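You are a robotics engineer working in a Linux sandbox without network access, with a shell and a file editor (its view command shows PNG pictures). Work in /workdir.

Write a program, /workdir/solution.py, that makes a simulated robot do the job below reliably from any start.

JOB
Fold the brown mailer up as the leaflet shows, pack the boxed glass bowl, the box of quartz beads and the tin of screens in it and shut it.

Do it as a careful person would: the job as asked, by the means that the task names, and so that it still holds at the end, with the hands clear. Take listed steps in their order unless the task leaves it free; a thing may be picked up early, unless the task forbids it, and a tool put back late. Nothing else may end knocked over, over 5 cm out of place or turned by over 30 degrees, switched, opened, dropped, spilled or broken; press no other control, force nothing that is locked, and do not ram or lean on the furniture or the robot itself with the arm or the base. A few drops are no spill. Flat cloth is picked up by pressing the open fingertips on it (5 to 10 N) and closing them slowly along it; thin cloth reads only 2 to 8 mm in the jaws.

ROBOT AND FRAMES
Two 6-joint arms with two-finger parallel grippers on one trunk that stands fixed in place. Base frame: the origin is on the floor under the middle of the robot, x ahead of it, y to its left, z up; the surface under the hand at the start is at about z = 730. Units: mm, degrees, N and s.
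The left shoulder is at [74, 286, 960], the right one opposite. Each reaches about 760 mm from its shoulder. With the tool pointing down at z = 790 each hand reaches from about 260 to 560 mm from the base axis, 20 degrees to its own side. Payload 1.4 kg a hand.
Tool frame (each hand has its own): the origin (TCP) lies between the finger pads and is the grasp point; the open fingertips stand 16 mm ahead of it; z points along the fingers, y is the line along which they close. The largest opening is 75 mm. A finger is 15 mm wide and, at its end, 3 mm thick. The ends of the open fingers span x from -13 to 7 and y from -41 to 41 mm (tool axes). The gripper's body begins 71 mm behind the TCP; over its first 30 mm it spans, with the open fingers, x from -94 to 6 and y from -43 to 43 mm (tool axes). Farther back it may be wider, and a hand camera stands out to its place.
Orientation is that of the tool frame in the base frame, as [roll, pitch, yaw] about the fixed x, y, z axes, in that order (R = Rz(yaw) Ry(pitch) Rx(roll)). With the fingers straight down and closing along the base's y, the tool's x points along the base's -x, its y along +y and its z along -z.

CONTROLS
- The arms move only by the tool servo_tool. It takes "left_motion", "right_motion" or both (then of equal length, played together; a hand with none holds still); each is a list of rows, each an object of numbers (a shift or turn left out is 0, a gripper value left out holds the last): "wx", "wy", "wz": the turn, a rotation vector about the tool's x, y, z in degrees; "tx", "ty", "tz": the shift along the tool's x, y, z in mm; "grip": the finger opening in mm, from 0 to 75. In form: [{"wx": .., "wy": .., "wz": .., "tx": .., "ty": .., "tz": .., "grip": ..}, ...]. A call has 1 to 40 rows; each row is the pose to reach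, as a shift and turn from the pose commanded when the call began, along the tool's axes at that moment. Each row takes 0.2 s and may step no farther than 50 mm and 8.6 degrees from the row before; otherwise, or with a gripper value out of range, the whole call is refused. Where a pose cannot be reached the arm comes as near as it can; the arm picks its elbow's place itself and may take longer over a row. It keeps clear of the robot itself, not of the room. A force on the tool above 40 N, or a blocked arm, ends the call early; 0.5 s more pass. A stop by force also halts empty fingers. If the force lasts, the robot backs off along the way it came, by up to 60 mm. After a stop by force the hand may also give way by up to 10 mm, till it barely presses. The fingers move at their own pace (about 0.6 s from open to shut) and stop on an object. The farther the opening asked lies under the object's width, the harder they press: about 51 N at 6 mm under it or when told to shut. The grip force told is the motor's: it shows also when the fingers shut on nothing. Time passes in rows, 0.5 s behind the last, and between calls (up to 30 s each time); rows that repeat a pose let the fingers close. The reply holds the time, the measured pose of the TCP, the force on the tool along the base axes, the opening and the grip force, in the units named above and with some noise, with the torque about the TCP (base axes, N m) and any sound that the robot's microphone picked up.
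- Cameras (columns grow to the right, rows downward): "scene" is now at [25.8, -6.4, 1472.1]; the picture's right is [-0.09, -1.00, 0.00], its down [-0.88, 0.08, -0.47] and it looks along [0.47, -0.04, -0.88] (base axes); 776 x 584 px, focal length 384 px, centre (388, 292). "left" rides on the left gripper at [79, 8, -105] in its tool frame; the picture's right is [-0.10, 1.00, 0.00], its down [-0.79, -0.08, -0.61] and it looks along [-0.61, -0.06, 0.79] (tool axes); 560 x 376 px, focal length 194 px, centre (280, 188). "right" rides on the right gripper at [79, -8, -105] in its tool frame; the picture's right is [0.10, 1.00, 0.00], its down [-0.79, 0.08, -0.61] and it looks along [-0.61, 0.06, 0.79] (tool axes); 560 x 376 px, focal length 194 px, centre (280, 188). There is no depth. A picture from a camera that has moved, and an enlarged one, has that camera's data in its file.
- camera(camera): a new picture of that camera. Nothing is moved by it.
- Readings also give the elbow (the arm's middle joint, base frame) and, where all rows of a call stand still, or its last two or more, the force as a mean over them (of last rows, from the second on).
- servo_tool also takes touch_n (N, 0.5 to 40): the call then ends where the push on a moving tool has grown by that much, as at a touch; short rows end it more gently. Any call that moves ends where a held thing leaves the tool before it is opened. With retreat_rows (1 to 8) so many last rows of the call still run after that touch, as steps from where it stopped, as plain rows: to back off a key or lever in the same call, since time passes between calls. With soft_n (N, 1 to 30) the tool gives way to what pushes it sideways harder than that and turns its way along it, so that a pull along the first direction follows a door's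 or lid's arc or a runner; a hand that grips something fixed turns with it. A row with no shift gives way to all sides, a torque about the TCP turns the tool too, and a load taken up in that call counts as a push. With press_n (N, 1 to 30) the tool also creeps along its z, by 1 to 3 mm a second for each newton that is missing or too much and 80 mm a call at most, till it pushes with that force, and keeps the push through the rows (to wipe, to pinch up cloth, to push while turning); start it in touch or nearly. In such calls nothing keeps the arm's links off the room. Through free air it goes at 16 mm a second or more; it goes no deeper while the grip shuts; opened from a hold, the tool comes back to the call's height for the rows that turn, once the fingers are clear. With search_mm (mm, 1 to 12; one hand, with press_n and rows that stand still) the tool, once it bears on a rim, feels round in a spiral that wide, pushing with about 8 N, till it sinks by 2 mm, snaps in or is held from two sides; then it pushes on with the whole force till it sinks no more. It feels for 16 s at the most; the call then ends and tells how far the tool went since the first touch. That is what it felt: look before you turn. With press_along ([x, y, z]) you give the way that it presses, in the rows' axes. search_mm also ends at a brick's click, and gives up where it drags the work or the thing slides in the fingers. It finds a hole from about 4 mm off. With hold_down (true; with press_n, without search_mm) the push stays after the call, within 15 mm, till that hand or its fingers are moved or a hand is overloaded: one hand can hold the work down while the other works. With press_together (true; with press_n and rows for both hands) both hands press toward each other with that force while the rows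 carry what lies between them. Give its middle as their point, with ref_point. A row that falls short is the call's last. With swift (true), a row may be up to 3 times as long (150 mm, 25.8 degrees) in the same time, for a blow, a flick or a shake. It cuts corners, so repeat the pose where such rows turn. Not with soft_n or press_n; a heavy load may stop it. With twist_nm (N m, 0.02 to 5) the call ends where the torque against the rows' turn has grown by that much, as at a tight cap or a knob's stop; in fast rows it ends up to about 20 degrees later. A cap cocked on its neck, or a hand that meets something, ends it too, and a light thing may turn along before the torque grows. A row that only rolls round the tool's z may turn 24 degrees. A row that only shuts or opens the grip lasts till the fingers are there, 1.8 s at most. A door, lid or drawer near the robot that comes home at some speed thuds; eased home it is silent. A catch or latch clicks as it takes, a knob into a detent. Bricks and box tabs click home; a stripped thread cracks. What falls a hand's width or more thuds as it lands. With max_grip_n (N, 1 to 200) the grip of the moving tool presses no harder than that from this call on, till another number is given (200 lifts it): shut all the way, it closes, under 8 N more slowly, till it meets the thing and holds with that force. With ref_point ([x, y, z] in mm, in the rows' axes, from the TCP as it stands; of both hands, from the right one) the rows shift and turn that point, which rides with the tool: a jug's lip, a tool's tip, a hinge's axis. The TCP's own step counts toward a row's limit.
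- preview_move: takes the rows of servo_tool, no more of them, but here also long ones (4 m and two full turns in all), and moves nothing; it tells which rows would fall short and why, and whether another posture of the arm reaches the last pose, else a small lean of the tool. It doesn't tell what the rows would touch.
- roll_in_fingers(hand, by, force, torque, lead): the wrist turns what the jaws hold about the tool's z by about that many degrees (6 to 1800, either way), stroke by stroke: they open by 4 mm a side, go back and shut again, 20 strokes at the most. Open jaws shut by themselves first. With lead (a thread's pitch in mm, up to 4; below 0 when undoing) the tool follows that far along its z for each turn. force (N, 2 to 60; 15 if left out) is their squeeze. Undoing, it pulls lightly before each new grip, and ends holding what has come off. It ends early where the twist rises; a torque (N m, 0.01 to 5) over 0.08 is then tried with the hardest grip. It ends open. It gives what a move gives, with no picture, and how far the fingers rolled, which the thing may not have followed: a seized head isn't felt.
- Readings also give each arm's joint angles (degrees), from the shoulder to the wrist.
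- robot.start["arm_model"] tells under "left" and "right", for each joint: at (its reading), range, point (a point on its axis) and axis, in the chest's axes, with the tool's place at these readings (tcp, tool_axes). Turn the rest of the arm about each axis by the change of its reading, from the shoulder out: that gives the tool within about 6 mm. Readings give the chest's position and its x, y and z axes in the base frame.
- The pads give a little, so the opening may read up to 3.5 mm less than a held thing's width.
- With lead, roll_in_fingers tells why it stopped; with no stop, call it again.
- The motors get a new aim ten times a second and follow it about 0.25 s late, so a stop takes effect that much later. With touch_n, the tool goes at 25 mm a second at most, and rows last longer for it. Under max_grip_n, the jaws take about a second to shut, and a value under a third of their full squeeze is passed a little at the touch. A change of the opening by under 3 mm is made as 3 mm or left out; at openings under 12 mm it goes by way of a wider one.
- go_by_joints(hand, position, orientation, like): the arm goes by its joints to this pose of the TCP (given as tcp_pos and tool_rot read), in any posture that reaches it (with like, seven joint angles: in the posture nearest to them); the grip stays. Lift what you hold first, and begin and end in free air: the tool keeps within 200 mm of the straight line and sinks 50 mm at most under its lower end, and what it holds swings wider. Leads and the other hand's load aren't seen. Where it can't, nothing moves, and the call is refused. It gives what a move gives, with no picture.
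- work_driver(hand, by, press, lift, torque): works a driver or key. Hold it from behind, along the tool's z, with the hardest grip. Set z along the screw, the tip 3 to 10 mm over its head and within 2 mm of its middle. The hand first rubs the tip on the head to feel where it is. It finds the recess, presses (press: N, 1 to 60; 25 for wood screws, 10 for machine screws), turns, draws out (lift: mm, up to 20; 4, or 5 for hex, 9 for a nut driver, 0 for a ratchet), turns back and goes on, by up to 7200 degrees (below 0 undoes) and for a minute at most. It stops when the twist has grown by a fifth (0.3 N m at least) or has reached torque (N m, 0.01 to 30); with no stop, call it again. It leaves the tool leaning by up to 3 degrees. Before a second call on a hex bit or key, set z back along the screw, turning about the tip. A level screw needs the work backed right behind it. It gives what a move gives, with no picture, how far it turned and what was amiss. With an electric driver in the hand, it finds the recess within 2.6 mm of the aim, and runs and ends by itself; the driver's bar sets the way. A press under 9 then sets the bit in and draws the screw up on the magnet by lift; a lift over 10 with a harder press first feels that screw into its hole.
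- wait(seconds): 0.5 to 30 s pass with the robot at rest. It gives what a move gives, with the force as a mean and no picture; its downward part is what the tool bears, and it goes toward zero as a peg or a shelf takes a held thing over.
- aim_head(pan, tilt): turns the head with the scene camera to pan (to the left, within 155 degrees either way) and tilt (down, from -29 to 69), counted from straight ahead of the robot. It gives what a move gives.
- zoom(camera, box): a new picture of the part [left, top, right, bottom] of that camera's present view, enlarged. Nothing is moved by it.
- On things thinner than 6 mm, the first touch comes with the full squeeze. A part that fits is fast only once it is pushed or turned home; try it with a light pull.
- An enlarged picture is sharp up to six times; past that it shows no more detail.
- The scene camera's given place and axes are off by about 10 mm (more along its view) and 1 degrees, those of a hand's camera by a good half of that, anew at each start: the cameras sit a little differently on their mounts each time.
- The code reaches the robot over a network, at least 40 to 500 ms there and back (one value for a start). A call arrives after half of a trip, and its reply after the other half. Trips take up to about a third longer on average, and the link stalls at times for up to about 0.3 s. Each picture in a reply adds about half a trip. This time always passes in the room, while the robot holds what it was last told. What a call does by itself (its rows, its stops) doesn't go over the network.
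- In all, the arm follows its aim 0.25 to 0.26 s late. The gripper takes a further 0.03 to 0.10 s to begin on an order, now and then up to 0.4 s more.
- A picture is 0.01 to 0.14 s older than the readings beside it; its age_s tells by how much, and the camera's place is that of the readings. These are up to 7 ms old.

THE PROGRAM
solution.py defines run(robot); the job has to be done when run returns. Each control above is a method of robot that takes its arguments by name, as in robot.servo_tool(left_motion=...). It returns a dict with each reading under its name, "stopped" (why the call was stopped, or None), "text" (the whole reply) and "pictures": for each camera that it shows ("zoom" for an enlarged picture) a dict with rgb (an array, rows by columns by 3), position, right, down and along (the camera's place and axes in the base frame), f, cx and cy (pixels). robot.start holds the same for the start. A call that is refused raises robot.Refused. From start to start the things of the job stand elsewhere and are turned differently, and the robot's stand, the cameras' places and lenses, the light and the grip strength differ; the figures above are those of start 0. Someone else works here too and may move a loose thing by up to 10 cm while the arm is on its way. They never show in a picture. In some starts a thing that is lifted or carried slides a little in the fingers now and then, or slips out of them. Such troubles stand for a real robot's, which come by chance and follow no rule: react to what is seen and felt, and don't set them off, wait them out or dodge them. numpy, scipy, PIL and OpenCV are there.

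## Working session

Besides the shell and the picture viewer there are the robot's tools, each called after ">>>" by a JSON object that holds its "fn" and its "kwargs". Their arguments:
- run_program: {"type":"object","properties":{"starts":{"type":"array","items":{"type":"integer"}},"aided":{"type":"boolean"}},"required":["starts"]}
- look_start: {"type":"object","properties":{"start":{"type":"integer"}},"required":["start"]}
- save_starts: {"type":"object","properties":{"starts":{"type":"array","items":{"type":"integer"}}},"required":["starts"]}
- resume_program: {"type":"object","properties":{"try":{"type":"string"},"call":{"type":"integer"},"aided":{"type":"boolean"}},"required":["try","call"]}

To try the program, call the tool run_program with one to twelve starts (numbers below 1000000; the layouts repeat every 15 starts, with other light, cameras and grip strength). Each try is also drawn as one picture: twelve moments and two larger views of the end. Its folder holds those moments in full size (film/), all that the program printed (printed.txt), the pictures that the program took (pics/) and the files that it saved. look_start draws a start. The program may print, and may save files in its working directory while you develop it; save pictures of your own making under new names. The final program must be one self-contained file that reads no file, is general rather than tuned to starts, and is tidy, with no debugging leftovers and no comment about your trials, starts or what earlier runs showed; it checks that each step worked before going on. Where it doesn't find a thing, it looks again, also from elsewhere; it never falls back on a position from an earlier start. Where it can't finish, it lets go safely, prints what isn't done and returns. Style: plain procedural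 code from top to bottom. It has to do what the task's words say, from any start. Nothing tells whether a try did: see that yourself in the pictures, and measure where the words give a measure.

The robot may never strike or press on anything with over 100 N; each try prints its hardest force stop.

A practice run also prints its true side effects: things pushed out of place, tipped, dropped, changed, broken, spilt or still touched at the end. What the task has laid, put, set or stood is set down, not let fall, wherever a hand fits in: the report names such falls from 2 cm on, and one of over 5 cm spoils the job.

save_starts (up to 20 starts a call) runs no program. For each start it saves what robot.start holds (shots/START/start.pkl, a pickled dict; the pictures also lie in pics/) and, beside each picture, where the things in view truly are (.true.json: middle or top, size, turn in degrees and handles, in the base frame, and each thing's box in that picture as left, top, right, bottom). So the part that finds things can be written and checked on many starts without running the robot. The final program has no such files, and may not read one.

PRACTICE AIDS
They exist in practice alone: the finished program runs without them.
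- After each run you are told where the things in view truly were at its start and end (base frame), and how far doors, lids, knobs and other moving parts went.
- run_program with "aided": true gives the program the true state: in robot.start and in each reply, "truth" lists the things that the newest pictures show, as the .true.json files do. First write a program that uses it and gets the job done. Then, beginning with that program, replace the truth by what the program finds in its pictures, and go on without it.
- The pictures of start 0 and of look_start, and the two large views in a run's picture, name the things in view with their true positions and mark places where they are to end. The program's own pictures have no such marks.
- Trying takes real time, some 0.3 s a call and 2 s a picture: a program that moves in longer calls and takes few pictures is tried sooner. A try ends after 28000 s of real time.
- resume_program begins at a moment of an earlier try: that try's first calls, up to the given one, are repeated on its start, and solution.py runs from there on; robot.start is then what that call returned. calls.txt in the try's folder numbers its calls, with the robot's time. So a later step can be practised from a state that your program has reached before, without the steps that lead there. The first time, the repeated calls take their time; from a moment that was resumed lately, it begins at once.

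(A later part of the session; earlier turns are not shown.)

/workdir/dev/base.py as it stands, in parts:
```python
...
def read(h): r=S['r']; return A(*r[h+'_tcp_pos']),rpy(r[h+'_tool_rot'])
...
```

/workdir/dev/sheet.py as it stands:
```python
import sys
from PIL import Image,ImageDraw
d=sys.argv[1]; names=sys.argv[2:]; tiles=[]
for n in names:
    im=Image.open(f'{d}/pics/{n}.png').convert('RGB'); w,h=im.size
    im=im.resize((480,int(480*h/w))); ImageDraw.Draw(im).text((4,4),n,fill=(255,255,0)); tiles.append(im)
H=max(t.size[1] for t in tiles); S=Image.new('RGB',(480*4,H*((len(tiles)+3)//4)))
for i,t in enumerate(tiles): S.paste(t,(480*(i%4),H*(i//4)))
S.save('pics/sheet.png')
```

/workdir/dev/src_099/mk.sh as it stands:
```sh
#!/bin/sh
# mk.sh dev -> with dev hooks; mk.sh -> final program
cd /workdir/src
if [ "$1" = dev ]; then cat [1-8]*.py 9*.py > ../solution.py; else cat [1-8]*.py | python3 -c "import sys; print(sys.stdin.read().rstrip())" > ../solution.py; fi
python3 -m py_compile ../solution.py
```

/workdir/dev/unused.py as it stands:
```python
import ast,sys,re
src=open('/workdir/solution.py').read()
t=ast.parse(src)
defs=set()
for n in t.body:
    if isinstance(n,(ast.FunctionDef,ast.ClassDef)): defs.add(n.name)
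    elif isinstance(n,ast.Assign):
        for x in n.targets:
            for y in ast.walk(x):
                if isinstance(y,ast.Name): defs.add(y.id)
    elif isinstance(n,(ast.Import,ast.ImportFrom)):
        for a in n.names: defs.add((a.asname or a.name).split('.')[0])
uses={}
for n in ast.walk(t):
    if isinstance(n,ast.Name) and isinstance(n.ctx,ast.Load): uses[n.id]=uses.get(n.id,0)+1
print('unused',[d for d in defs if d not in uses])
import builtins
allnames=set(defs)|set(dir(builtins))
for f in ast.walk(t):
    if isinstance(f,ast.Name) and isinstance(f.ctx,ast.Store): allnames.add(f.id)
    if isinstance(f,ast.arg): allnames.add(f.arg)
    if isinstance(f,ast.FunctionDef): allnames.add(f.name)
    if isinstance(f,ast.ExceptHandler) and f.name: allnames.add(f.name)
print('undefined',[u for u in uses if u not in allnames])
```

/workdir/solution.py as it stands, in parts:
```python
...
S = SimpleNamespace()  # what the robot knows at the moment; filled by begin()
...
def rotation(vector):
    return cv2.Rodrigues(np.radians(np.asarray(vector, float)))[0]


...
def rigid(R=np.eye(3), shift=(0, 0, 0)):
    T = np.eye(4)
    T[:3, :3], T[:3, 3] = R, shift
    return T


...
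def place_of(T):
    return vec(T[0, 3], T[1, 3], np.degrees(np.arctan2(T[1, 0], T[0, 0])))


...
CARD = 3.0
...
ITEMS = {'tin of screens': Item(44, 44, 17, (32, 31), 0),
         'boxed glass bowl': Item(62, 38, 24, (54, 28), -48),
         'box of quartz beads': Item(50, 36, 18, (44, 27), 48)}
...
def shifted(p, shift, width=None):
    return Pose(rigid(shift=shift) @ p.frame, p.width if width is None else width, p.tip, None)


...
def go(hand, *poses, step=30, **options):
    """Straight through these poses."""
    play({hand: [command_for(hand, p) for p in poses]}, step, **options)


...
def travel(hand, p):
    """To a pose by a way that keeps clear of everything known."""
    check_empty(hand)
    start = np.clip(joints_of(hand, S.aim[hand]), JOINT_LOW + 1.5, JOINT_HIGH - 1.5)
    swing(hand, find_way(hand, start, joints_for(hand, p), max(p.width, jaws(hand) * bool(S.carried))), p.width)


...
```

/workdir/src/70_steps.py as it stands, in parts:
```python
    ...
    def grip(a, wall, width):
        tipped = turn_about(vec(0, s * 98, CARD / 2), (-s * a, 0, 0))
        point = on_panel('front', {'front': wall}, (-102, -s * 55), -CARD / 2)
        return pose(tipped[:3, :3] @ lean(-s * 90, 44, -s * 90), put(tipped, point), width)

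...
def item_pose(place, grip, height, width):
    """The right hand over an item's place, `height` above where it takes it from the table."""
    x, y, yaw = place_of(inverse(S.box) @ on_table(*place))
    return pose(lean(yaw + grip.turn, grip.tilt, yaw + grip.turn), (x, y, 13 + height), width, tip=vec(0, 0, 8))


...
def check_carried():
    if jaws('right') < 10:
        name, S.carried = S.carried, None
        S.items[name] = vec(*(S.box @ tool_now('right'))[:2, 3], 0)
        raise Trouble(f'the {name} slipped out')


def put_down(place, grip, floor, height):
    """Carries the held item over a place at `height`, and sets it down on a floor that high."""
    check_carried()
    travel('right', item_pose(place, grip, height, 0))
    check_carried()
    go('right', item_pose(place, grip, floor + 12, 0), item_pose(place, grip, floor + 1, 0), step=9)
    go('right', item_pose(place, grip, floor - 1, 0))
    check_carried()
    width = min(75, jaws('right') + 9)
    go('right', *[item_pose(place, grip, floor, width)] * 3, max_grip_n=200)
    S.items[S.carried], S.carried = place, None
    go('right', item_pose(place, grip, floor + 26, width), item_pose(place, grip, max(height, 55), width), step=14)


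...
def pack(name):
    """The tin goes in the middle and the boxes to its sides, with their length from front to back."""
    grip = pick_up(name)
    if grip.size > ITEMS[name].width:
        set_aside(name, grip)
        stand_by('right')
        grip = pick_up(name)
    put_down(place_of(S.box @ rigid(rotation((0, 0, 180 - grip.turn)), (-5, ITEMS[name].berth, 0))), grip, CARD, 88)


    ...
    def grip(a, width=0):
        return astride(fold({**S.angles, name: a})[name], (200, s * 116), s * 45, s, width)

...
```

```bash
cd /workdir; ls runs/102_start76/pics | grep png | sed -n 15,60p | tr '\n' ' '; echo; echo; ls runs/102_start78/pics | grep png | tail -36 | tr '\n' ' '
```

```text
048_right.png 052_right.png 056_right.png 060_right.png 064_right.png 068_right.png 071_zoom.png 072_zoom.png 073_zoom.png 074_zoom.png 075_zoom.png 079_right.png 089_zoom.png 090_zoom.png 091_zoom.png 092_zoom.png 095_right.png 110_zoom.png 111_zoom.png 112_zoom.png 115_right.png 129_zoom.png 132_zoom.png 133_zoom.png 143_zoom.png 147_left.png 150_left.png 153_left.png 157_left.png 160_left.png 165_right.png 168_right.png 171_right.png 175_right.png 178_right.png 215_zoom.png 221_zoom.png 238_zoom.png 255_zoom.png 265_zoom.png 287_zoom.png 308_zoom.png 327_zoom.png 345_zoom.png 377_zoom.png 378_zoom.png 

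354_zoom.png 372_zoom.png 405_zoom.png 406_zoom.png 430_zoom.png 431_zoom.png 432_zoom.png 442_zoom.png 443_zoom.png 446_right.png 452_zoom.png 453_zoom.png 454_zoom.png 455_zoom.png 458_right.png 471_zoom.png 472_zoom.png 474_zoom.png 475_zoom.png 478_right.png 490_zoom.png 491_zoom.png 493_zoom.png 494_zoom.png 498_right.png 510_zoom.png 511_zoom.png 512_zoom.png 513_zoom.png 514_zoom.png 534_zoom.png 554_zoom.png 569_zoom.png 579_zoom.png 581_left.png 583_right.png 
```

```bash
cd /workdir; python3 dev/sheet.py runs/102_start76 075_zoom 079_right 090_zoom 095_right; cp pics/sheet.png pics/a.png; python3 dev/sheet.py runs/102_start78 443_zoom 446_right 453_zoom 458_right; python3 -c "
from PIL import Image
a,b=Image.open('pics/a.png'),Image.open('pics/sheet.png'); s=Image.new('RGB',(1920,a.size[1]+b.size[1])); s.paste(a,(0,0)); s.paste(b,(0,a.size[1])); s.save('pics/sheet.png')"
```

```text
(no output)
```

View /workdir/pics/sheet.png

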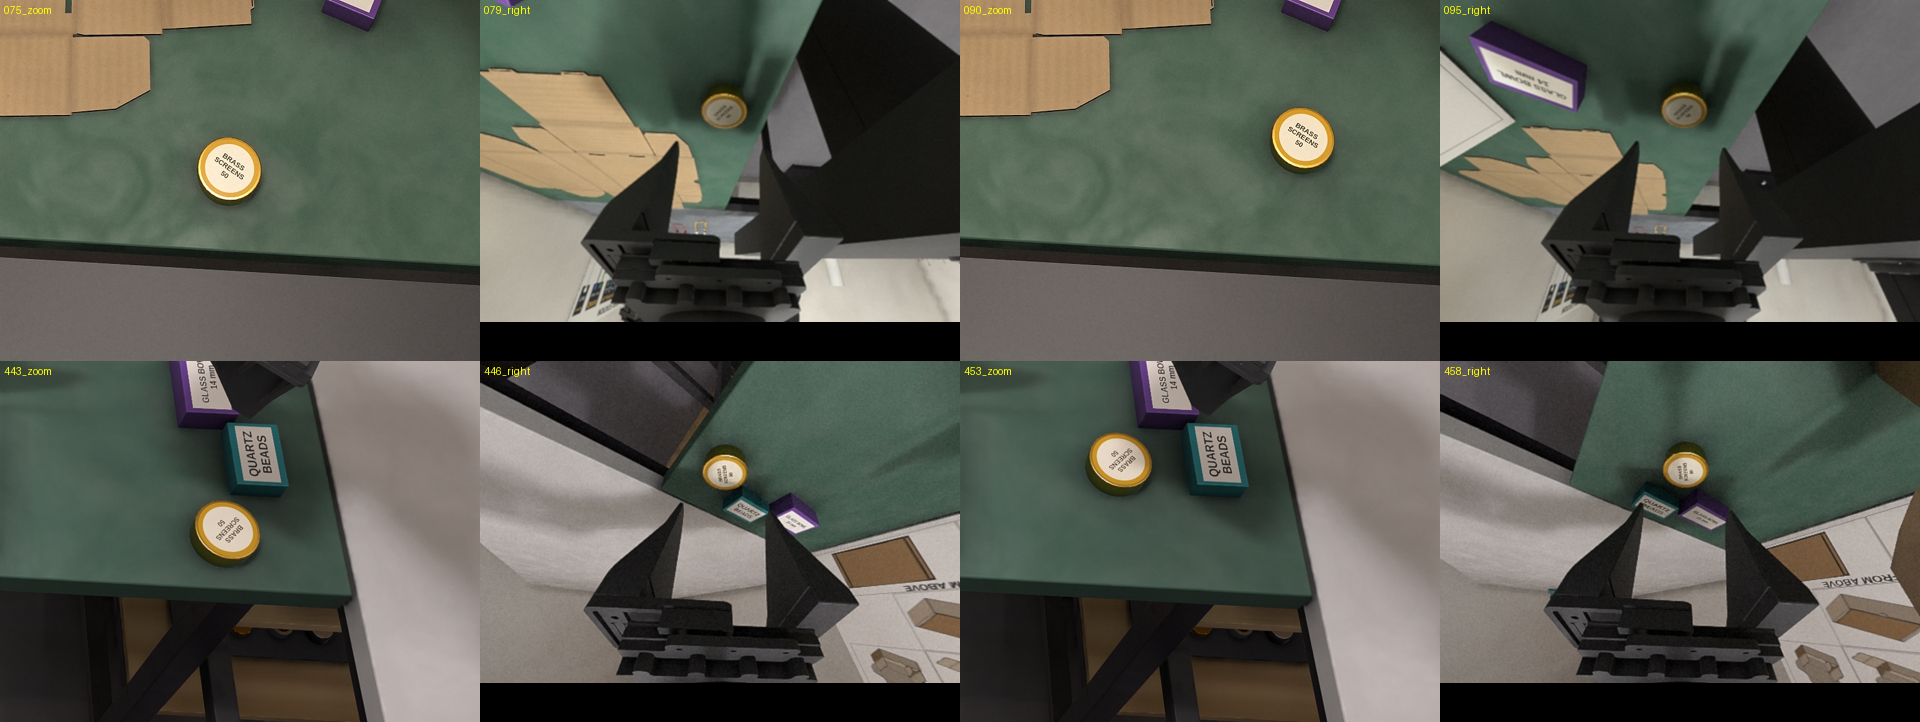

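```bash
cd /workdir; cp -r src dev/src_102; python3 - <<'E'
p='src/70_steps.py'; s=open(p).read()
old='''def put_down(place, grip, floor, height):
    """Carries the held item over a place at `height`, and sets it down on a floor that high."""
    check_carried()
    travel('right', item_pose(place, grip, height, 0))
    check_carried()
    go('right', item_pose(place, grip, floor + 12, 0), item_pose(place, grip, floor + 1, 0), step=9)
'''
new='''def put_down(place, grip, floor, height, aside=0):
    """Carries the held item at `height`, lowers it so far aside from a place, and sets it down there on a floor."""
    def above(rise):
        return shifted(item_pose(place, grip, rise, 0), (0, aside, 0))

    check_carried()
    travel('right', above(height))
    check_carried()
    go('right', above(floor + 12), above(floor + 9), item_pose(place, grip, floor + 1, 0), step=9)
'''
assert old in s; s=s.replace(old,new)
old='''    put_down(place_of(S.box @ rigid(rotation((0, 0, 180 - grip.turn)), (-5, ITEMS[name].berth, 0))), grip, CARD, 88)
'''
new='''    berth = ITEMS[name].berth
    place = place_of(S.box @ rigid(rotation((0, 0, 180 - grip.turn)), (-5, berth, 0)))
    put_down(place, grip, CARD, 88, 4 * np.sign(berth))  # the inner fingertip has to pass the tin's rim
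'''
assert old in s; s=s.replace(old,new)
open(p,'w').write(s)
E
for f in src/[1-8]*.py; do echo "$f: $(tail -c 60 $f | od -c | tail -2 | head -1)"; done; sed -n '/^def shifted/,/^def travel/p' solution.py | head -230
```

```text
src/10_base.py: 0000060       p   o   i   n   t   s   ]   )  \n  \n  \n
src/20_mailer.py: 0000060       a   x   i   s   =   1   )   )  \n  \n  \n
src/30_arm.py: 0000060   3   ]   )   .   m   i   n   (   )  \n  \n  \n
src/40_motion.py: 0000060   P   ,       N   o   n   e   )   )  \n  \n  \n
src/50_survey.py: 0000060   e   l   s   e       N   o   n   e  \n  \n  \n
src/55_calib.py: 0000060   _   b   y   (   h   a   n   d   )  \n  \n  \n
src/60_look.py: 0000060       i   n       s   i   g   h   t   '   )  \n
src/70_steps.py: 0000060       t   u   c   k   =   9   0   )  \n  \n  \n
src/80_run.py: 0000060       l   e   t   _   g   o   (   )  \n  \n  \n
def shifted(p, shift, width=None):
    return Pose(rigid(shift=shift) @ p.frame, p.width if width is None else width, p.tip, None)


def drawn_back(p, distance):
    return shifted(p, -distance * p.frame[:3, 2])


def astride(panel, point, towards, flip, width, force=None, off=0):
    """The jaws on both faces of a panel, their tips at a point of it, the hand in its plane towards a heading."""
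    R = panel[:3, :3] @ axes_from(-heading(towards), flip * heading(towards + 90))
    return pose(R, put(panel, (*point, CARD / 2 + off)), width, force)


def ideal_joints(hand, p, box):
    """The joint readings at which the hand truly has this pose and pushes with its force."""
    error = S.error[hand]
    true = joints_of(hand, inverse(nudge(error[6:12], ARM_BASE[hand])) @ box @ p.frame)
    q = true - error[:6] - sag(arm_at(hand, true - error[:6] - sag(arm_at(hand, true))))
    if p.force is not None:
        arm = arm_at(hand, q)
        q = q + GIVE * torques(arm, put(arm.tool, p.tip), box[:3, :3] @ p.force)
    return q


def joints_for(hand, p, box=None):
    """Like ideal_joints, but within the joints' limits: the tip keeps its place, the hand leans otherwise."""
    q = ideal_joints(hand, p, S.box if box is None else box)
    if joint_room(q) > 2:
        return q
    goal = arm_at(hand, q).tool if q[2] > FOREARM_BEND + 5 else (S.box if box is None else box) @ p.frame

    def miss(joints):
        T = arm_at(hand, joints).tool
        return np.r_[put(T, p.tip) - put(goal, p.tip), .3 * rotation_vector(T[:3, :3] @ goal[:3, :3].T)]

    low, high = JOINT_LOW + 2, JOINT_HIGH - 2
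    return least_squares(miss, np.clip(q, low + .1, high - .1), bounds=(low, high), max_nfev=20).x


def command_for(hand, p, box=None):
    return arm_at(hand, joints_for(hand, p, box)).tool, p.width


def go(hand, *poses, step=30, **options):
    """Straight through these poses."""
    play({hand: [command_for(hand, p) for p in poses]}, step, **options)


def tool_now(hand):
    return inverse(S.box) @ true_arm(hand, read_joints(hand)).tool


def miss_of(hand, p):
    """How far the tip lies from where the pose would have it, in the box frame."""
    return put(tool_now(hand), p.tip) - put(p.frame, p.tip)


def leaflet_gap(points):
    """Distance from the leaflet, which leans back from its front edge."""
    x, y, z = put(inverse(S.leaflet.frame), points).T
    return np.max([(z * 193 - x * 265) / 328, -x, np.abs(y) - S.leaflet.width / 2, z - 265], axis=0)


def obstacle_tree(without=None):
    items = [item_dots(name, place) for name, place in S.items.items() if name != without]
    return cKDTree(np.vstack([mailer_dots(S.box, S.angles)] + items))


def spare_room(hand, q, width, tree, others):
    """What is left of the safety distances to things, table, leaflet, trunk, other arm and own upper arm."""
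    arm = true_arm(hand, q)
    balls = arm_balls(hand, arm, width)
    if S.carried and hand == 'right':
        balls = np.r_[[(*put(arm.tool, (0, y, 8)), 24) for y in (-14, 14)], balls]
    centres, radii = balls[:, :3], balls[:, 3]
    coarse = balls[(radii > 6) | (np.arange(len(balls)) % 4 == 0)]
    plate = np.hypot(np.maximum(centres[:, 0] - 150, 0), np.maximum(centres[:, 2] - 893, 0))
    mast = np.hypot(centres[:, 0], centres[:, 1]) - 60
    return np.minimum(40, [(tree.query(centres, distance_upper_bound=95)[0] - radii).min() - 16,
                           (centres[:, 2] - radii).min() - TABLE - 12,
                           (leaflet_gap(centres) - radii).min() - 22,
                           (np.minimum(plate, mast) - radii).min() - 16,
                           gap_between(coarse, others) - 22,
                           gap_between(coarse[coarse[:, 3] < 15], upper_arm_balls(arm)) - 18])


def find_way(hand, start, goal, width):
    """Joint angles to pass on the shortest clear way, from a road map that grows until it has one."""
    tree, others = obstacle_tree(S.carried), present_balls(OTHER[hand])
    ends = [(q, spare_room(hand, q, width, tree, others)) for q in (start, goal)]

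    def clear(q):
        allowed = np.minimum(0, np.min([room + .2 * np.linalg.norm((q - end) * LEVERS) for end, room in ends], axis=0))
        return joint_room(q) > 1 and (spare_room(hand, q, width, tree, others) > allowed - 2).all()

    @functools.lru_cache(None)
    def passable(i, j):
        count = int(np.linalg.norm((nodes[i] - nodes[j]) * LEVERS) / 14) + 2
        order = sorted(range(1, count), key=lambda k: -(k & -k))
        return all(clear(nodes[i] + (nodes[j] - nodes[i]) * k / count) for k in order)

    random = np.random.default_rng(len(S.angles))
    nodes, blocked = [start, goal], set()
    for spread in (0, 30, 50, 70, 90, 110, 130):
        for _ in range(24 if spread else 0):
            share = random.choice([0, 1, random.uniform()])
            T = arm_at(hand, start + (goal - start) * share + random.normal(size=6) * spread / 12).tool
            shift = random.normal(size=3) * spread * .6 + random.uniform() * spread * (UP - T[:3, 2]) * .8
            q = joints_of(hand, rigid(shift=shift) @ T)
            if joint_room(q) > 4 and clear(q):
                nodes.append(q)
        lengths = cdist(np.array(nodes) * LEVERS, np.array(nodes) * LEVERS) + 60
        while True:
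            for i, j in blocked:
                lengths[i, j] = lengths[j, i] = 0
            previous = dijkstra(lengths, indices=1, return_predecessors=True)[1]
            if previous[0] < 0:
                break
            way = [0]
            while way[-1] != 1:
                way.append(previous[way[-1]])
            bad = next((leg for leg in zip(way, way[1:]) if not passable(*sorted(leg))), None)
            if bad is None:
                return [nodes[i] for i in way]
            blocked.add(bad)
    raise Trouble(f'no clear way for the {hand} hand')


def swing(hand, way, width):
    """Along a way of joint angles, slowing down at each corner."""
    targets = []
    for a, b in zip(way, way[1:]):
        count = int(max(np.linalg.norm((b - a) * LEVERS) / 48, np.abs(b - a).max() / 7)) + 1
        shares = np.r_[np.arange(.5, count), count - .15, count] / count
        targets += [(arm_at(hand, a + (b - a) * share).tool, width) for share in shares]
    play({hand: targets}, 48)


def check_empty(hand):
    if jaws(hand) > 1.2 and squeeze(hand) > 20 and not (S.carried and hand == 'right'):
        raise Trouble(f'the {hand} hand has caught hold of something')


def travel(hand, p):
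```

```bash
cd /workdir; sed -n 1,135p solution.py; grep -n -B3 "^# -----" solution.py | grep -v "^--$" | cut -c1-60,100-130
```

```text
"""Folds the brown mailer, packs the three things in it and shuts it.

Units are mm, degrees, N and s. Hand poses are given in the box frame: its origin lies on the table under
the middle of the mailer's floor, X points to the lid, Y to the left and Z up.
"""
import functools
import itertools
from collections import namedtuple
from types import SimpleNamespace

import cv2
import numpy as np
from scipy.ndimage import map_coordinates
from scipy.optimize import least_squares
from scipy.sparse.csgraph import dijkstra
from scipy.spatial import cKDTree
from scipy.spatial.distance import cdist
from scipy.spatial.transform import Rotation

HANDS = ('left', 'right')
SIDE = {'left': 1, 'right': -1}
OTHER = {'left': 'right', 'right': 'left'}
TABLE = 730.0

S = SimpleNamespace()  # what the robot knows at the moment; filled by begin()


class Trouble(Exception):
    """A step went otherwise than planned."""


# ---------------------------------------------------------------------------------------------- geometry

def vec(*values):
    return np.array(values, float)


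def unit(v):
    return np.asarray(v, float) / np.linalg.norm(v)


def sind(angle):
    return np.sin(np.radians(angle))


def cosd(angle):
    return np.cos(np.radians(angle))


def cross(a, b):
    return vec(a[1] * b[2] - a[2] * b[1], a[2] * b[0] - a[0] * b[2], a[0] * b[1] - a[1] * b[0])


def heading(angle):
    return vec(cosd(angle), sind(angle), 0)


def wrap(angle, period=360):
    return (angle + period / 2) % period - period / 2


def ramp(t, *pairs):
    """Piecewise linear function of t through the points t0, value0, t1, value1, ..."""
    return np.interp(t, pairs[0::2], pairs[1::2])


def rotation(vector):
    return cv2.Rodrigues(np.radians(np.asarray(vector, float)))[0]


def rotation_vector(R):
    return Rotation.from_matrix(R).as_rotvec(degrees=True)


def axes_from(z, x):
    z = unit(z)
    x = unit(x - z * (x @ z))
    return np.array([x, cross(z, x), z]).T


def rigid(R=np.eye(3), shift=(0, 0, 0)):
    T = np.eye(4)
    T[:3, :3], T[:3, 3] = R, shift
    return T


def inverse(T):
    return rigid(T[:3, :3].T, -T[:3, :3].T @ T[:3, 3])


def put(T, points):
    return np.asarray(points, float) @ T[:3, :3].T + T[:3, 3]


def turn_about(point, vector):
    R = rotation(vector)
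    return rigid(R, point - R @ point)


def nudge(change, about=(0, 0, 0)):
    """The motion given by three shifts and three turns about a point."""
    return rigid(shift=change[:3]) @ turn_about(vec(*about), change[3:6])


def on_table(x, y, yaw):
    return rigid(rotation((0, 0, yaw)), (x, y, TABLE))


def place_of(T):
    return vec(T[0, 3], T[1, 3], np.degrees(np.arctan2(T[1, 0], T[0, 0])))


def depth_in(polygon, points):
    """How far each point lies inside a polygon; negative outside."""
    polygon = np.float32(polygon)
    return np.array([cv2.pointPolygonTest(polygon, (float(p[0]), float(p[1])), True) for p in points])


# ---------------------------------------------------------------------------------------------- the mailer

CARD = 3.0
Panel = namedtuple('Panel', 'parent hinge outward outline')
Item = namedtuple('Item', 'length width height label berth')
ITEMS = {'tin of screens': Item(44, 44, 17, (32, 31), 0),
         'boxed glass bowl': Item(62, 38, 24, (54, 28), -48),
         'box of quartz beads': Item(50, 36, 18, (44, 27), 48)}


def make_panels():
    """The flat blank. Each panel hangs on its parent by a crease; its angle is 0 when flat and 90 when folded."""
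    def whole(half):
        return half + [(x, -y) for x, y in half[::-1]]

    panels = {
        'floor': Panel(None, None, None, whole([(-61.5, 98), (61.5, 98)])),
29-    """A step went otherwise than planned."""
30-
31-
32:# ------------------------------------------------------- geometry
116-    return np.array([cv2.pointPolygonTest(polygon, (floaoints])
117-
118-
119:# ------------------------------------------------------- the mailer
226-    return put(on_table(*place), np.insert(dots_in(item_t, axis=1))
227-
228-
229:# ------------------------------------------------------- the arms
353-    return (cdist(balls[:, :3], others[:, :3]) - balls[:
354-
355-
356:# ------------------------------------------------------- moving
607-    travel(hand, Pose(inverse(S.box) @ parked(hand), 0, 
608-
609-
610:# ------------------------------------------------------- pictures
695-    return cv2.morphologyEx(mask.astype('u1'), cv2.MORPH
696-
697-
698:# ------------------------------------------------------- the room
793-    return camera if good.sum() > 110 and good.mean() > 
794-
795-
796:# ------------------------------------------------------- calibration
926-        stand_by(hand)
927-
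928-
929:# ------------------------------------------------------- watching the mailer
1083-    raise Trouble('the mailer does not look as it shoul
1084-
1085-
1086:# ------------------------------------------------------- the three things
1157-            S.items[name] = place
1158-            return place
1159-    raise Trouble(f'the {name} is not in sight')
1160:# ------------------------------------------------------- holds and grips
1234-    go(hand, p, p, p, drawn_back(p, 60))
1235-
1236-
1237:# ------------------------------------------------------- placing the mailer
1352-    return np.linalg.norm(offset / (17, 24, 7)) < 1 and
1353-
1354-
1355:# ------------------------------------------------------- walls and ears
1490-    lift_off(OTHER[hand], hold)
1491-
1492-
1493:# ------------------------------------------------------- side walls
1614-    press_side_wall('left')
1615-
1616-
1617:# ------------------------------------------------------- packing
1748-    return in_mailer(name) and (lenient or abs(y - ITEMth else 7))
1749-
1750-
1751:# ------------------------------------------------------- the lid
1834-    S.angles.update(lid=90, tuck=90)
1835-
1836-
1837:# ------------------------------------------------------- the job
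```

```bash
cd /workdir; printf '\n\n' >> src/60_look.py; sh src/mk.sh; awk 'length>120' solution.py; python3 dev/unused.py; timeout 500 python3 src/dry.py 1 3 12 2>&1 | tail; diff src/final_103.txt solution.py; cp solution.py src/final_104.txt
```

```text
unused ['run']
undefined []
The mailer is folded, packed and shut.
 1286s 440 calls cpu 35 raise_back_wall/hold_down r:body=16; fold_ears gap=1; fold_ears r:leaf=15; fold_tuck r:body=6
== layout 3
  move the mailer: 24s cpu 1 [415.  10.   0.]
The mailer is folded, packed and shut.
 1316s 449 calls cpu 38 fold_ears gap=1
== layout 12
  move the mailer: 26s cpu 1 [415.  10.   0.]
The mailer is folded, packed and shut.
 1340s 461 calls cpu 62 fold_ears gap=2
1159a1160,1161
> 
> 
1698,1699c1700,1704
< def put_down(place, grip, floor, height):
<     """Carries the held item over a place at `height`, and sets it down on a floor that high."""
---
> def put_down(place, grip, floor, height, aside=0):
>     """Carries the held item at `height`, lowers it so far aside from a place, and sets it down there on a floor."""
>     def above(rise):
>         return shifted(item_pose(place, grip, rise, 0), (0, aside, 0))
> 
1701c1706
<     travel('right', item_pose(place, grip, height, 0))
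---
>     travel('right', above(height))
1703c1708
<     go('right', item_pose(place, grip, floor + 12, 0), item_pose(place, grip, floor + 1, 0), step=9)
---
>     go('right', above(floor + 12), above(floor + 9), item_pose(place, grip, floor + 1, 0), step=9)
1742c1747,1749
<     put_down(place_of(S.box @ rigid(rotation((0, 0, 180 - grip.turn)), (-5, ITEMS[name].berth, 0))), grip, CARD, 88)
---
>     berth = ITEMS[name].berth
>     place = place_of(S.box @ rigid(rotation((0, 0, 180 - grip.turn)), (-5, berth, 0)))
>     put_down(place, grip, CARD, 88, 4 * np.sign(berth))  # the inner fingertip has to pass the tin's rim
```

>>> {"fn": "run_program", "kwargs": {"starts": [80,82,85,87,88,90,91,92,93,94,100,102], "aided": false}}

```text
start 80: the program ran to its end; ended at 1070 s after 443 calls; force stops 0; side effects: none; picture: runs/103_start80/film.png
truly, at the start (base frame, mm): brown mailer middle [382.0, 27.0, 731.0], turned -74.0 degrees; boxed glass bowl middle [311.0, -266.0, 742.0], turned 35.0 degrees; brown mailer inside top [386.0, 28.0, 733.0], turned -74.0 degrees; box of quartz beads middle [475.0, -309.0, 739.0], turned -127.0 degrees; tin of screens middle [547.0, -216.0, 739.0], turned 41.0 degrees; brown mailer front wall middle [293.0, 1.0, 731.0], turned to 0.0 degrees (shut 90.0, open 0.0); brown mailer left front ear middle [259.0, 119.0, 731.0], turned to -0.0 degrees (shut 90.0, open 0.0); brown mailer left outer wall middle [345.0, 152.0, 731.0], turned to 0.0 degrees (shut 90.0, open 0.0); brown mailer right front ear middle [328.0, -116.0, 731.0], turned to -0.0 degrees (shut 90.0, open 0.0); brown mailer left wall top middle [335.0, 185.0, 731.0], turned to 0.0 degrees (shut 90.0, open 0.0); brown mailer right inner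 wall middle [438.0, -164.0, 731.0], turned to 0.0 degrees (shut 90.0, open 0.0); brown mailer left inner wall middle [325.0, 218.0, 731.0], turned to 0.0 degrees (shut 90.0, open 0.0); brown mailer right outer wall middle [419.0, -97.0, 731.0], turned to 0.0 degrees (shut 90.0, open 0.0); brown mailer right wall top middle [428.0, -131.0, 731.0], turned to 0.0 degrees (shut 90.0, open 0.0); brown mailer back wall middle [471.0, 54.0, 731.0], turned to -0.0 degrees (shut 90.0, open 0.0); brown mailer left back ear middle [435.0, 171.0, 731.0], turned to 0.0 degrees (shut 90.0, open 0.0)
truly, at the end (base frame, mm): brown mailer middle [406.0, 9.0, 731.0], turned -89.0 degrees; brown mailer right wall top middle [408.0, -87.0, 795.0], turned to 86.7 degrees (shut 90.0, open 0.0); brown mailer left wall top middle [404.0, 104.0, 794.0], turned to 91.6 degrees (shut 90.0, open 0.0); brown mailer right front ear middle [374.0, -87.0, 762.0], turned to 89.5 degrees (shut 90.0, open 0.0); brown mailer right outer wall middle [408.0, -90.0, 763.0], turned to 89.6 degrees (shut 90.0, open 0.0); brown mailer left outer wall middle [404.0, 107.0, 763.0], turned to 89.6 degrees (shut 90.0, open 0.0); brown mailer left front ear middle [369.0, 103.0, 762.0], turned to 89.5 degrees (shut 90.0, open 0.0); brown mailer right inner wall middle [408.0, -83.0, 764.0], turned to 92.7 degrees (shut 90.0, open 0.0); brown mailer right lid wing middle [408.0, -78.0, 769.0], turned to 90.6 degrees (shut 90.0, open 0.0); brown mailer left lid wing middle [404.0, 95.0, 769.0], turned to 90.9 degrees (shut 90.0, open 0.0); brown mailer left inner wall middle [404.0, 100.0, 763.0], turned to 87.8 degrees (shut 90.0, open 0.0); brown mailer lid middle [406.0, 9.0, 792.0], turned to 91.0 degrees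 (shut 90.0, open 0.0); brown mailer front wall middle [344.0, 7.0, 763.0], turned to 89.2 degrees (shut 90.0, open 0.0); brown mailer tuck flap middle [347.0, 7.0, 762.0], turned to 88.6 degrees (shut 90.0, open 0.0); brown mailer back wall middle [467.0, 10.0, 763.0], turned to 91.2 degrees (shut 90.0, open 0.0); mailer leaflet middle [699.0, -335.0, 863.0], turned -90.0 degrees
truly, parts that move: brown mailer front wall turns from 90 (shut) to 0 (open) degrees: 0 at the start, 0 to 147.2 on the way, 89.2 at the end; brown mailer left front ear turns from 90 (shut) to 0 (open) degrees: -0 at the start, -28.6 to 150.2 on the way, 89.5 at the end; brown mailer left outer wall turns from 90 (shut) to 0 (open) degrees: 0 at the start, 0 to 89.8 on the way, 89.6 at the end; brown mailer right front ear turns from 90 (shut) to 0 (open) degrees: -0 at the start, -28.6 to 152.3 on the way, 89.5 at the end; brown mailer left wall top turns from 90 (shut) to 0 (open) degrees: 0 at the start, -0.4 to 98.8 on the way, 91.6 at the end; brown mailer right inner wall turns from 90 (shut) to 0 (open) degrees: 0 at the start, 0 to 111.4 on the way, 92.7 at the end; brown mailer left inner wall turns from 90 (shut) to 0 (open) degrees: 0 at the start, -0.3 to 106.6 on the way, 87.8 at the end; brown mailer right outer wall turns from 90 (shut) to 0 (open) degrees: 0 at the start, 0 to 90.4 on the way, 89.6 at the end
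The mailer is folded, packed and shut.

start 82: the program ran to its end; ended at 1185 s after 486 calls; force stops 0; side effects: none; picture: runs/103_start82/film.png
truly, at the start (base frame, mm): brown mailer middle [341.0, 346.0, 731.0], turned -92.0 degrees; boxed glass bowl middle [380.0, -43.0, 742.0], turned 94.0 degrees; brown mailer inside top [345.0, 346.0, 733.0], turned -92.0 degrees; box of quartz beads middle [278.0, -40.0, 739.0], turned 155.0 degrees; tin of screens middle [475.0, -156.0, 739.0], turned 156.0 degrees; brown mailer front wall middle [249.0, 350.0, 731.0], turned to 0.0 degrees (shut 90.0, open 0.0); brown mailer right outer wall middle [337.0, 216.0, 731.0], turned to 0.0 degrees (shut 90.0, open 0.0); brown mailer right front ear middle [245.0, 227.0, 731.0], turned to -0.0 degrees (shut 90.0, open 0.0); brown mailer back wall middle [435.0, 343.0, 731.0], turned to -0.0 degrees (shut 90.0, open 0.0); brown mailer right wall top middle [335.0, 181.0, 731.0], turned to 0.0 degrees (shut 90.0, open 0.0); brown mailer right back ear middle [429.0, 220.0, 731.0], turned to 0.0 degrees (shut 90.0, open 0.0); brown mailer left outer wall middle [346.0, 476.0, 731.0], turned to 0.0 degrees (shut 90.0, open 0.0); brown mailer right inner wall middle [334.0, 147.0, 731.0], turned to 0.0 degrees (shut 90.0, open 0.0); brown mailer left front ear middle [254.0, 472.0, 731.0], turned to -0.0 degrees (shut 90.0, open 0.0); brown mailer left back ear middle [438.0, 465.0, 731.0], turned to 0.0 degrees (shut 90.0, open 0.0); brown mailer left wall top middle [348.0, 511.0, 731.0], turned to 0.0 degrees (shut 90.0, open 0.0)
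truly, at the end (base frame, mm): brown mailer middle [404.0, 23.0, 731.0], turned -88.0 degrees; brown mailer right wall top middle [408.0, -72.0, 795.0], turned to 86.6 degrees (shut 90.0, open 0.0); brown mailer left wall top middle [401.0, 118.0, 795.0], turned to 89.3 degrees (shut 90.0, open 0.0); brown mailer right outer wall middle [408.0, -76.0, 763.0], turned to 89.6 degrees (shut 90.0, open 0.0); brown mailer left outer wall middle [401.0, 121.0, 763.0], turned to 89.6 degrees (shut 90.0, open 0.0); brown mailer right front ear middle [373.0, -73.0, 762.0], turned to 89.5 degrees (shut 90.0, open 0.0); brown mailer right inner wall middle [408.0, -68.0, 764.0], turned to 92.8 degrees (shut 90.0, open 0.0); brown mailer right lid wing middle [408.0, -64.0, 769.0], turned to 91.2 degrees (shut 90.0, open 0.0); brown mailer left inner wall middle [401.0, 114.0, 764.0], turned to 90.1 degrees (shut 90.0, open 0.0); brown mailer left lid wing middle [401.0, 109.0, 769.0], turned to 91.2 degrees (shut 90.0, open 0.0); brown mailer lid middle [405.0, 23.0, 792.0], turned to 91.0 degrees (shut 90.0, open 0.0); mailer leaflet middle [637.0, -119.0, 863.0], turned -87.0 degrees; brown mailer front wall middle [342.0, 21.0, 763.0], turned to 89.2 degrees (shut 90.0, open 0.0); brown mailer tuck flap middle [345.0, 21.0, 762.0], turned to 88.6 degrees (shut 90.0, open 0.0); brown mailer back wall middle [465.0, 25.0, 763.0], turned to 91.2 degrees (shut 90.0, open 0.0)
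truly, parts that move: brown mailer front wall turns from 90 (shut) to 0 (open) degrees: 0 at the start, 0 to 147.3 on the way, 89.2 at the end; brown mailer right outer wall turns from 90 (shut) to 0 (open) degrees: 0 at the start, -0.1 to 90.3 on the way, 89.6 at the end; brown mailer right front ear turns from 90 (shut) to 0 (open) degrees: -0 at the start, -29.4 to 149.5 on the way, 89.5 at the end; brown mailer back wall turns from 90 (shut) to 0 (open) degrees: -0 at the start, -0 to 132.4 on the way, 91.2 at the end; brown mailer right wall top turns from 90 (shut) to 0 (open) degrees: 0 at the start, -0.3 to 98.6 on the way, 86.6 at the end; brown mailer right back ear turns from 90 (shut) to 0 (open) degrees: 0 at the start, 0 to 143.3 on the way, 89.5 at the end; brown mailer left outer wall turns from 90 (shut) to 0 (open) degrees: 0 at the start, 0 to 90.2 on the way, 89.6 at the end; brown mailer right inner wall turns from 90 (shut) to 0 (open) degrees: 0 at the start, -0.3 to 109.8 on the way, 92.8 at the end
The mailer is folded, packed and shut.

start 85: the program ran to its end; ended at 1107 s after 460 calls; force stops 0; side effects: none; picture: runs/103_start85/film.png
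truly, at the start (base frame, mm): brown mailer middle [417.0, 142.0, 731.0], turned -74.0 degrees; boxed glass bowl middle [483.0, -265.0, 742.0], turned 2.0 degrees; brown mailer inside top [421.0, 143.0, 733.0], turned -74.0 degrees; box of quartz beads middle [467.0, -162.0, 739.0], turned -78.0 degrees; tin of screens middle [392.0, -131.0, 739.0], turned 7.0 degrees; brown mailer front wall middle [328.0, 117.0, 731.0], turned to 0.0 degrees (shut 90.0, open 0.0); brown mailer right front ear middle [362.0, 0.0, 731.0], turned to -0.0 degrees (shut 90.0, open 0.0); brown mailer left front ear middle [296.0, 235.0, 731.0], turned to -0.0 degrees (shut 90.0, open 0.0); brown mailer right outer wall middle [452.0, 17.0, 731.0], turned to 0.0 degrees (shut 90.0, open 0.0); brown mailer right inner wall middle [471.0, -49.0, 731.0], turned to 0.0 degrees (shut 90.0, open 0.0); brown mailer left outer wall middle [382.0, 267.0, 731.0], turned to 0.0 degrees (shut 90.0, open 0.0); brown mailer right wall top middle [462.0, -16.0, 731.0], turned to 0.0 degrees (shut 90.0, open 0.0); brown mailer back wall middle [507.0, 168.0, 731.0], turned to -0.0 degrees (shut 90.0, open 0.0); brown mailer left wall top middle [372.0, 301.0, 731.0], turned to 0.0 degrees (shut 90.0, open 0.0); brown mailer right back ear middle [538.0, 49.0, 731.0], turned to 0.0 degrees (shut 90.0, open 0.0); brown mailer left back ear middle [472.0, 285.0, 731.0], turned to 0.0 degrees (shut 90.0, open 0.0)
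truly, at the end (base frame, mm): brown mailer middle [399.0, 8.0, 731.0], turned -88.0 degrees; brown mailer left wall top middle [395.0, 103.0, 794.0], turned to 91.5 degrees (shut 90.0, open 0.0); brown mailer right wall top middle [402.0, -87.0, 795.0], turned to 86.9 degrees (shut 90.0, open 0.0); brown mailer left outer wall middle [395.0, 107.0, 763.0], turned to 89.6 degrees (shut 90.0, open 0.0); brown mailer right outer wall middle [402.0, -90.0, 763.0], turned to 89.6 degrees (shut 90.0, open 0.0); brown mailer left front ear middle [361.0, 102.0, 762.0], turned to 89.5 degrees (shut 90.0, open 0.0); brown mailer right front ear middle [367.0, -88.0, 762.0], turned to 89.5 degrees (shut 90.0, open 0.0); brown mailer left lid wing middle [396.0, 95.0, 769.0], turned to 91.1 degrees (shut 90.0, open 0.0); brown mailer left inner wall middle [396.0, 100.0, 763.0], turned to 87.9 degrees (shut 90.0, open 0.0); brown mailer right inner wall middle [402.0, -83.0, 764.0], turned to 92.5 degrees (shut 90.0, open 0.0); brown mailer right lid wing middle [402.0, -78.0, 769.0], turned to 91.2 degrees (shut 90.0, open 0.0); brown mailer lid middle [399.0, 8.0, 792.0], turned to 91.0 degrees (shut 90.0, open 0.0); brown mailer front wall middle [337.0, 6.0, 763.0], turned to 89.2 degrees (shut 90.0, open 0.0); brown mailer tuck flap middle [340.0, 6.0, 762.0], turned to 88.6 degrees (shut 90.0, open 0.0); brown mailer back wall middle [459.0, 10.0, 763.0], turned to 91.2 degrees (shut 90.0, open 0.0); mailer leaflet middle [724.0, -231.0, 863.0], turned -92.0 degrees
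truly, parts that move: brown mailer front wall turns from 90 (shut) to 0 (open) degrees: 0 at the start, 0 to 149 on the way, 89.2 at the end; brown mailer right front ear turns from 90 (shut) to 0 (open) degrees: -0 at the start, -37 to 150.6 on the way, 89.5 at the end; brown mailer left front ear turns from 90 (shut) to 0 (open) degrees: -0 at the start, -37 to 150.8 on the way, 89.5 at the end; brown mailer right outer wall turns from 90 (shut) to 0 (open) degrees: 0 at the start, 0 to 90.4 on the way, 89.6 at the end; brown mailer right inner wall turns from 90 (shut) to 0 (open) degrees: 0 at the start, -0.1 to 110.6 on the way, 92.5 at the end; brown mailer left outer wall turns from 90 (shut) to 0 (open) degrees: 0 at the start, 0 to 89.9 on the way, 89.6 at the end; brown mailer right wall top turns from 90 (shut) to 0 (open) degrees: 0 at the start, 0 to 98.5 on the way, 86.9 at the end; brown mailer back wall turns from 90 (shut) to 0 (open) degrees: -0 at the start, -0 to 132.3 on the way, 91.2 at the end
The mailer is folded, packed and shut.

start 87: the program ran to its end; ended at 1229 s after 496 calls; force stops 0; side effects: none; picture: runs/103_start87/film.png
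truly, at the start (base frame, mm): brown mailer middle [398.0, 228.0, 731.0], turned -90.0 degrees; boxed glass bowl middle [428.0, -71.0, 742.0], turned 102.0 degrees; brown mailer inside top [402.0, 228.0, 733.0], turned -90.0 degrees; box of quartz beads middle [275.0, -102.0, 739.0], turned -177.0 degrees; tin of screens middle [429.0, -168.0, 739.0], turned -132.0 degrees; brown mailer right inner wall middle [398.0, 29.0, 731.0], turned to 0.0 degrees (shut 90.0, open 0.0); brown mailer right wall top middle [398.0, 63.0, 731.0], turned to 0.0 degrees (shut 90.0, open 0.0); brown mailer right front ear middle [306.0, 106.0, 731.0], turned to -0.0 degrees (shut 90.0, open 0.0); brown mailer right outer wall middle [398.0, 98.0, 731.0], turned to 0.0 degrees (shut 90.0, open 0.0); brown mailer front wall middle [305.0, 228.0, 731.0], turned to 0.0 degrees (shut 90.0, open 0.0); brown mailer right back ear middle [490.0, 106.0, 731.0], turned to 0.0 degrees (shut 90.0, open 0.0); brown mailer left front ear middle [306.0, 351.0, 731.0], turned to -0.0 degrees (shut 90.0, open 0.0); mailer leaflet middle [639.0, -184.0, 863.0], turned -90.0 degrees; brown mailer left outer wall middle [398.0, 358.0, 731.0], turned to 0.0 degrees (shut 90.0, open 0.0); brown mailer back wall middle [491.0, 228.0, 731.0], turned to -0.0 degrees (shut 90.0, open 0.0); brown mailer right lid wing middle [583.0, 117.0, 731.0], turned to 0.0 degrees (shut 90.0, open 0.0)
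truly, at the end (base frame, mm): brown mailer middle [409.0, 13.0, 731.0], turned -87.0 degrees; brown mailer left wall top middle [404.0, 108.0, 795.0], turned to 89.0 degrees (shut 90.0, open 0.0); brown mailer right wall top middle [414.0, -82.0, 795.0], turned to 86.5 degrees (shut 90.0, open 0.0); brown mailer left outer wall middle [404.0, 112.0, 763.0], turned to 89.6 degrees (shut 90.0, open 0.0); brown mailer right outer wall middle [414.0, -85.0, 763.0], turned to 89.6 degrees (shut 90.0, open 0.0); brown mailer right front ear middle [380.0, -84.0, 762.0], turned to 89.5 degrees (shut 90.0, open 0.0); brown mailer left front ear middle [370.0, 106.0, 762.0], turned to 89.5 degrees (shut 90.0, open 0.0); brown mailer left inner wall middle [404.0, 104.0, 764.0], turned to 90.4 degrees (shut 90.0, open 0.0); brown mailer left lid wing middle [405.0, 100.0, 769.0], turned to 91.0 degrees (shut 90.0, open 0.0); brown mailer right inner wall middle [414.0, -78.0, 764.0], turned to 92.9 degrees (shut 90.0, open 0.0); brown mailer right lid wing middle [414.0, -73.0, 769.0], turned to 91.2 degrees (shut 90.0, open 0.0); mailer leaflet middle [639.0, -184.0, 863.0], turned -90.0 degrees; brown mailer lid middle [409.0, 13.0, 792.0], turned to 91.0 degrees (shut 90.0, open 0.0); brown mailer front wall middle [347.0, 10.0, 763.0], turned to 89.2 degrees (shut 90.0, open 0.0); brown mailer tuck flap middle [350.0, 10.0, 762.0], turned to 88.6 degrees (shut 90.0, open 0.0); brown mailer back wall middle [470.0, 16.0, 763.0], turned to 91.2 degrees (shut 90.0, open 0.0)
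truly, parts that move: brown mailer right inner wall turns from 90 (shut) to 0 (open) degrees: 0 at the start, 0 to 109.7 on the way, 92.9 at the end; brown mailer right wall top turns from 90 (shut) to 0 (open) degrees: 0 at the start, -0.2 to 98.3 on the way, 86.5 at the end; brown mailer right front ear turns from 90 (shut) to 0 (open) degrees: -0 at the start, -39 to 150.6 on the way, 89.5 at the end; brown mailer right outer wall turns from 90 (shut) to 0 (open) degrees: 0 at the start, -0.1 to 90.3 on the way, 89.6 at the end; brown mailer front wall turns from 90 (shut) to 0 (open) degrees: 0 at the start, 0 to 149.5 on the way, 89.2 at the end; brown mailer right back ear turns from 90 (shut) to 0 (open) degrees: 0 at the start, 0 to 142.8 on the way, 89.5 at the end; brown mailer left front ear turns from 90 (shut) to 0 (open) degrees: -0 at the start, -39 to 147.5 on the way, 89.5 at the end; brown mailer left outer wall turns from 90 (shut) to 0 (open) degrees: 0 at the start, 0 to 90.3 on the way, 89.6 at the end
The mailer is folded, packed and shut.

start 88: the program ran to its end; ended at 1264 s after 470 calls; force stops 0; side effects: none; picture: runs/103_start88/film.png
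truly, at the start (base frame, mm): brown mailer middle [365.0, 124.0, 731.0], turned -69.0 degrees; boxed glass bowl middle [283.0, -119.0, 742.0], turned -23.0 degrees; brown mailer inside top [369.0, 126.0, 733.0], turned -69.0 degrees; box of quartz beads middle [338.0, -326.0, 739.0], turned 47.0 degrees; tin of screens middle [439.0, -198.0, 739.0], turned -64.0 degrees; brown mailer front wall middle [278.0, 92.0, 731.0], turned to 0.0 degrees (shut 90.0, open 0.0); brown mailer right front ear middle [322.0, -23.0, 731.0], turned to -0.0 degrees (shut 90.0, open 0.0); brown mailer right outer wall middle [411.0, 2.0, 731.0], turned to 0.0 degrees (shut 90.0, open 0.0); brown mailer left front ear middle [236.0, 207.0, 731.0], turned to -0.0 degrees (shut 90.0, open 0.0); brown mailer back wall middle [452.0, 157.0, 731.0], turned to -0.0 degrees (shut 90.0, open 0.0); brown mailer right wall top middle [423.0, -30.0, 731.0], turned to 0.0 degrees (shut 90.0, open 0.0); brown mailer left outer wall middle [320.0, 246.0, 731.0], turned to 0.0 degrees (shut 90.0, open 0.0); brown mailer right back ear middle [494.0, 42.0, 731.0], turned to 0.0 degrees (shut 90.0, open 0.0); brown mailer right inner wall middle [435.0, -62.0, 731.0], turned to 0.0 degrees (shut 90.0, open 0.0); brown mailer left wall top middle [307.0, 279.0, 731.0], turned to 0.0 degrees (shut 90.0, open 0.0); brown mailer left back ear middle [408.0, 271.0, 731.0], turned to 0.0 degrees (shut 90.0, open 0.0)
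truly, at the end (base frame, mm): brown mailer middle [402.0, 18.0, 731.0], turned -87.0 degrees; brown mailer left wall top middle [398.0, 114.0, 795.0], turned to 89.1 degrees (shut 90.0, open 0.0); brown mailer right wall top middle [406.0, -77.0, 795.0], turned to 86.5 degrees (shut 90.0, open 0.0); brown mailer right outer wall middle [407.0, -80.0, 763.0], turned to 89.6 degrees (shut 90.0, open 0.0); brown mailer left outer wall middle [398.0, 117.0, 763.0], turned to 89.6 degrees (shut 90.0, open 0.0); brown mailer right front ear middle [372.0, -78.0, 762.0], turned to 89.5 degrees (shut 90.0, open 0.0); brown mailer left front ear middle [363.0, 112.0, 762.0], turned to 89.5 degrees (shut 90.0, open 0.0); brown mailer right inner wall middle [406.0, -73.0, 764.0], turned to 92.8 degrees (shut 90.0, open 0.0); brown mailer right lid wing middle [406.0, -68.0, 769.0], turned to 91.1 degrees (shut 90.0, open 0.0); brown mailer left inner wall middle [398.0, 110.0, 764.0], turned to 90.2 degrees (shut 90.0, open 0.0); brown mailer left lid wing middle [398.0, 105.0, 769.0], turned to 91.0 degrees (shut 90.0, open 0.0); brown mailer lid middle [402.0, 18.0, 792.0], turned to 91.0 degrees (shut 90.0, open 0.0); brown mailer front wall middle [340.0, 16.0, 763.0], turned to 89.2 degrees (shut 90.0, open 0.0); brown mailer tuck flap middle [343.0, 16.0, 762.0], turned to 88.6 degrees (shut 90.0, open 0.0); mailer leaflet middle [649.0, -285.0, 863.0], turned -90.0 degrees; brown mailer back wall middle [463.0, 21.0, 763.0], turned to 91.2 degrees (shut 90.0, open 0.0)
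truly, parts that move: brown mailer front wall turns from 90 (shut) to 0 (open) degrees: 0 at the start, 0 to 152.3 on the way, 89.2 at the end; brown mailer right front ear turns from 90 (shut) to 0 (open) degrees: -0 at the start, -49.6 to 153.5 on the way, 89.5 at the end; brown mailer right outer wall turns from 90 (shut) to 0 (open) degrees: 0 at the start, 0 to 90.4 on the way, 89.6 at the end; brown mailer left front ear turns from 90 (shut) to 0 (open) degrees: -0 at the start, -49.6 to 150.9 on the way, 89.5 at the end; brown mailer back wall turns from 90 (shut) to 0 (open) degrees: -0 at the start, -0 to 132.4 on the way, 91.2 at the end; brown mailer right wall top turns from 90 (shut) to 0 (open) degrees: 0 at the start, 0 to 99.3 on the way, 86.5 at the end; brown mailer left outer wall turns from 90 (shut) to 0 (open) degrees: 0 at the start, 0 to 90.1 on the way, 89.6 at the end; brown mailer right back ear turns from 90 (shut) to 0 (open) degrees: 0 at the start, 0 to 140.5 on the way, 89.5 at the end
The mailer is folded, packed and shut.

start 90: the program ran to its end; ended at 1085 s after 450 calls; force stops 0; side effects: none; picture: runs/103_start90/film.png
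truly, at the start (base frame, mm): brown mailer middle [441.0, 68.0, 731.0], turned -83.0 degrees; boxed glass bowl middle [322.0, -175.0, 742.0], turned 13.0 degrees; brown mailer inside top [445.0, 68.0, 733.0], turned -83.0 degrees; box of quartz beads middle [299.0, -296.0, 739.0], turned -43.0 degrees; tin of screens middle [421.0, -313.0, 739.0], turned -63.0 degrees; brown mailer front wall middle [349.0, 57.0, 731.0], turned to 0.0 degrees (shut 90.0, open 0.0); brown mailer left front ear middle [336.0, 178.0, 731.0], turned to -0.0 degrees (shut 90.0, open 0.0); brown mailer right front ear middle [364.0, -65.0, 731.0], turned to -0.0 degrees (shut 90.0, open 0.0); brown mailer left outer wall middle [426.0, 197.0, 731.0], turned to 0.0 degrees (shut 90.0, open 0.0); brown mailer right outer wall middle [456.0, -62.0, 731.0], turned to 0.0 degrees (shut 90.0, open 0.0); brown mailer right inner wall middle [464.0, -130.0, 731.0], turned to 0.0 degrees (shut 90.0, open 0.0); brown mailer right wall top middle [460.0, -96.0, 731.0], turned to 0.0 degrees (shut 90.0, open 0.0); brown mailer left wall top middle [422.0, 231.0, 731.0], turned to 0.0 degrees (shut 90.0, open 0.0); brown mailer left inner wall middle [418.0, 265.0, 731.0], turned to 0.0 degrees (shut 90.0, open 0.0); brown mailer back wall middle [534.0, 78.0, 731.0], turned to -0.0 degrees (shut 90.0, open 0.0); brown mailer left back ear middle [518.0, 200.0, 731.0], turned to 0.0 degrees (shut 90.0, open 0.0)
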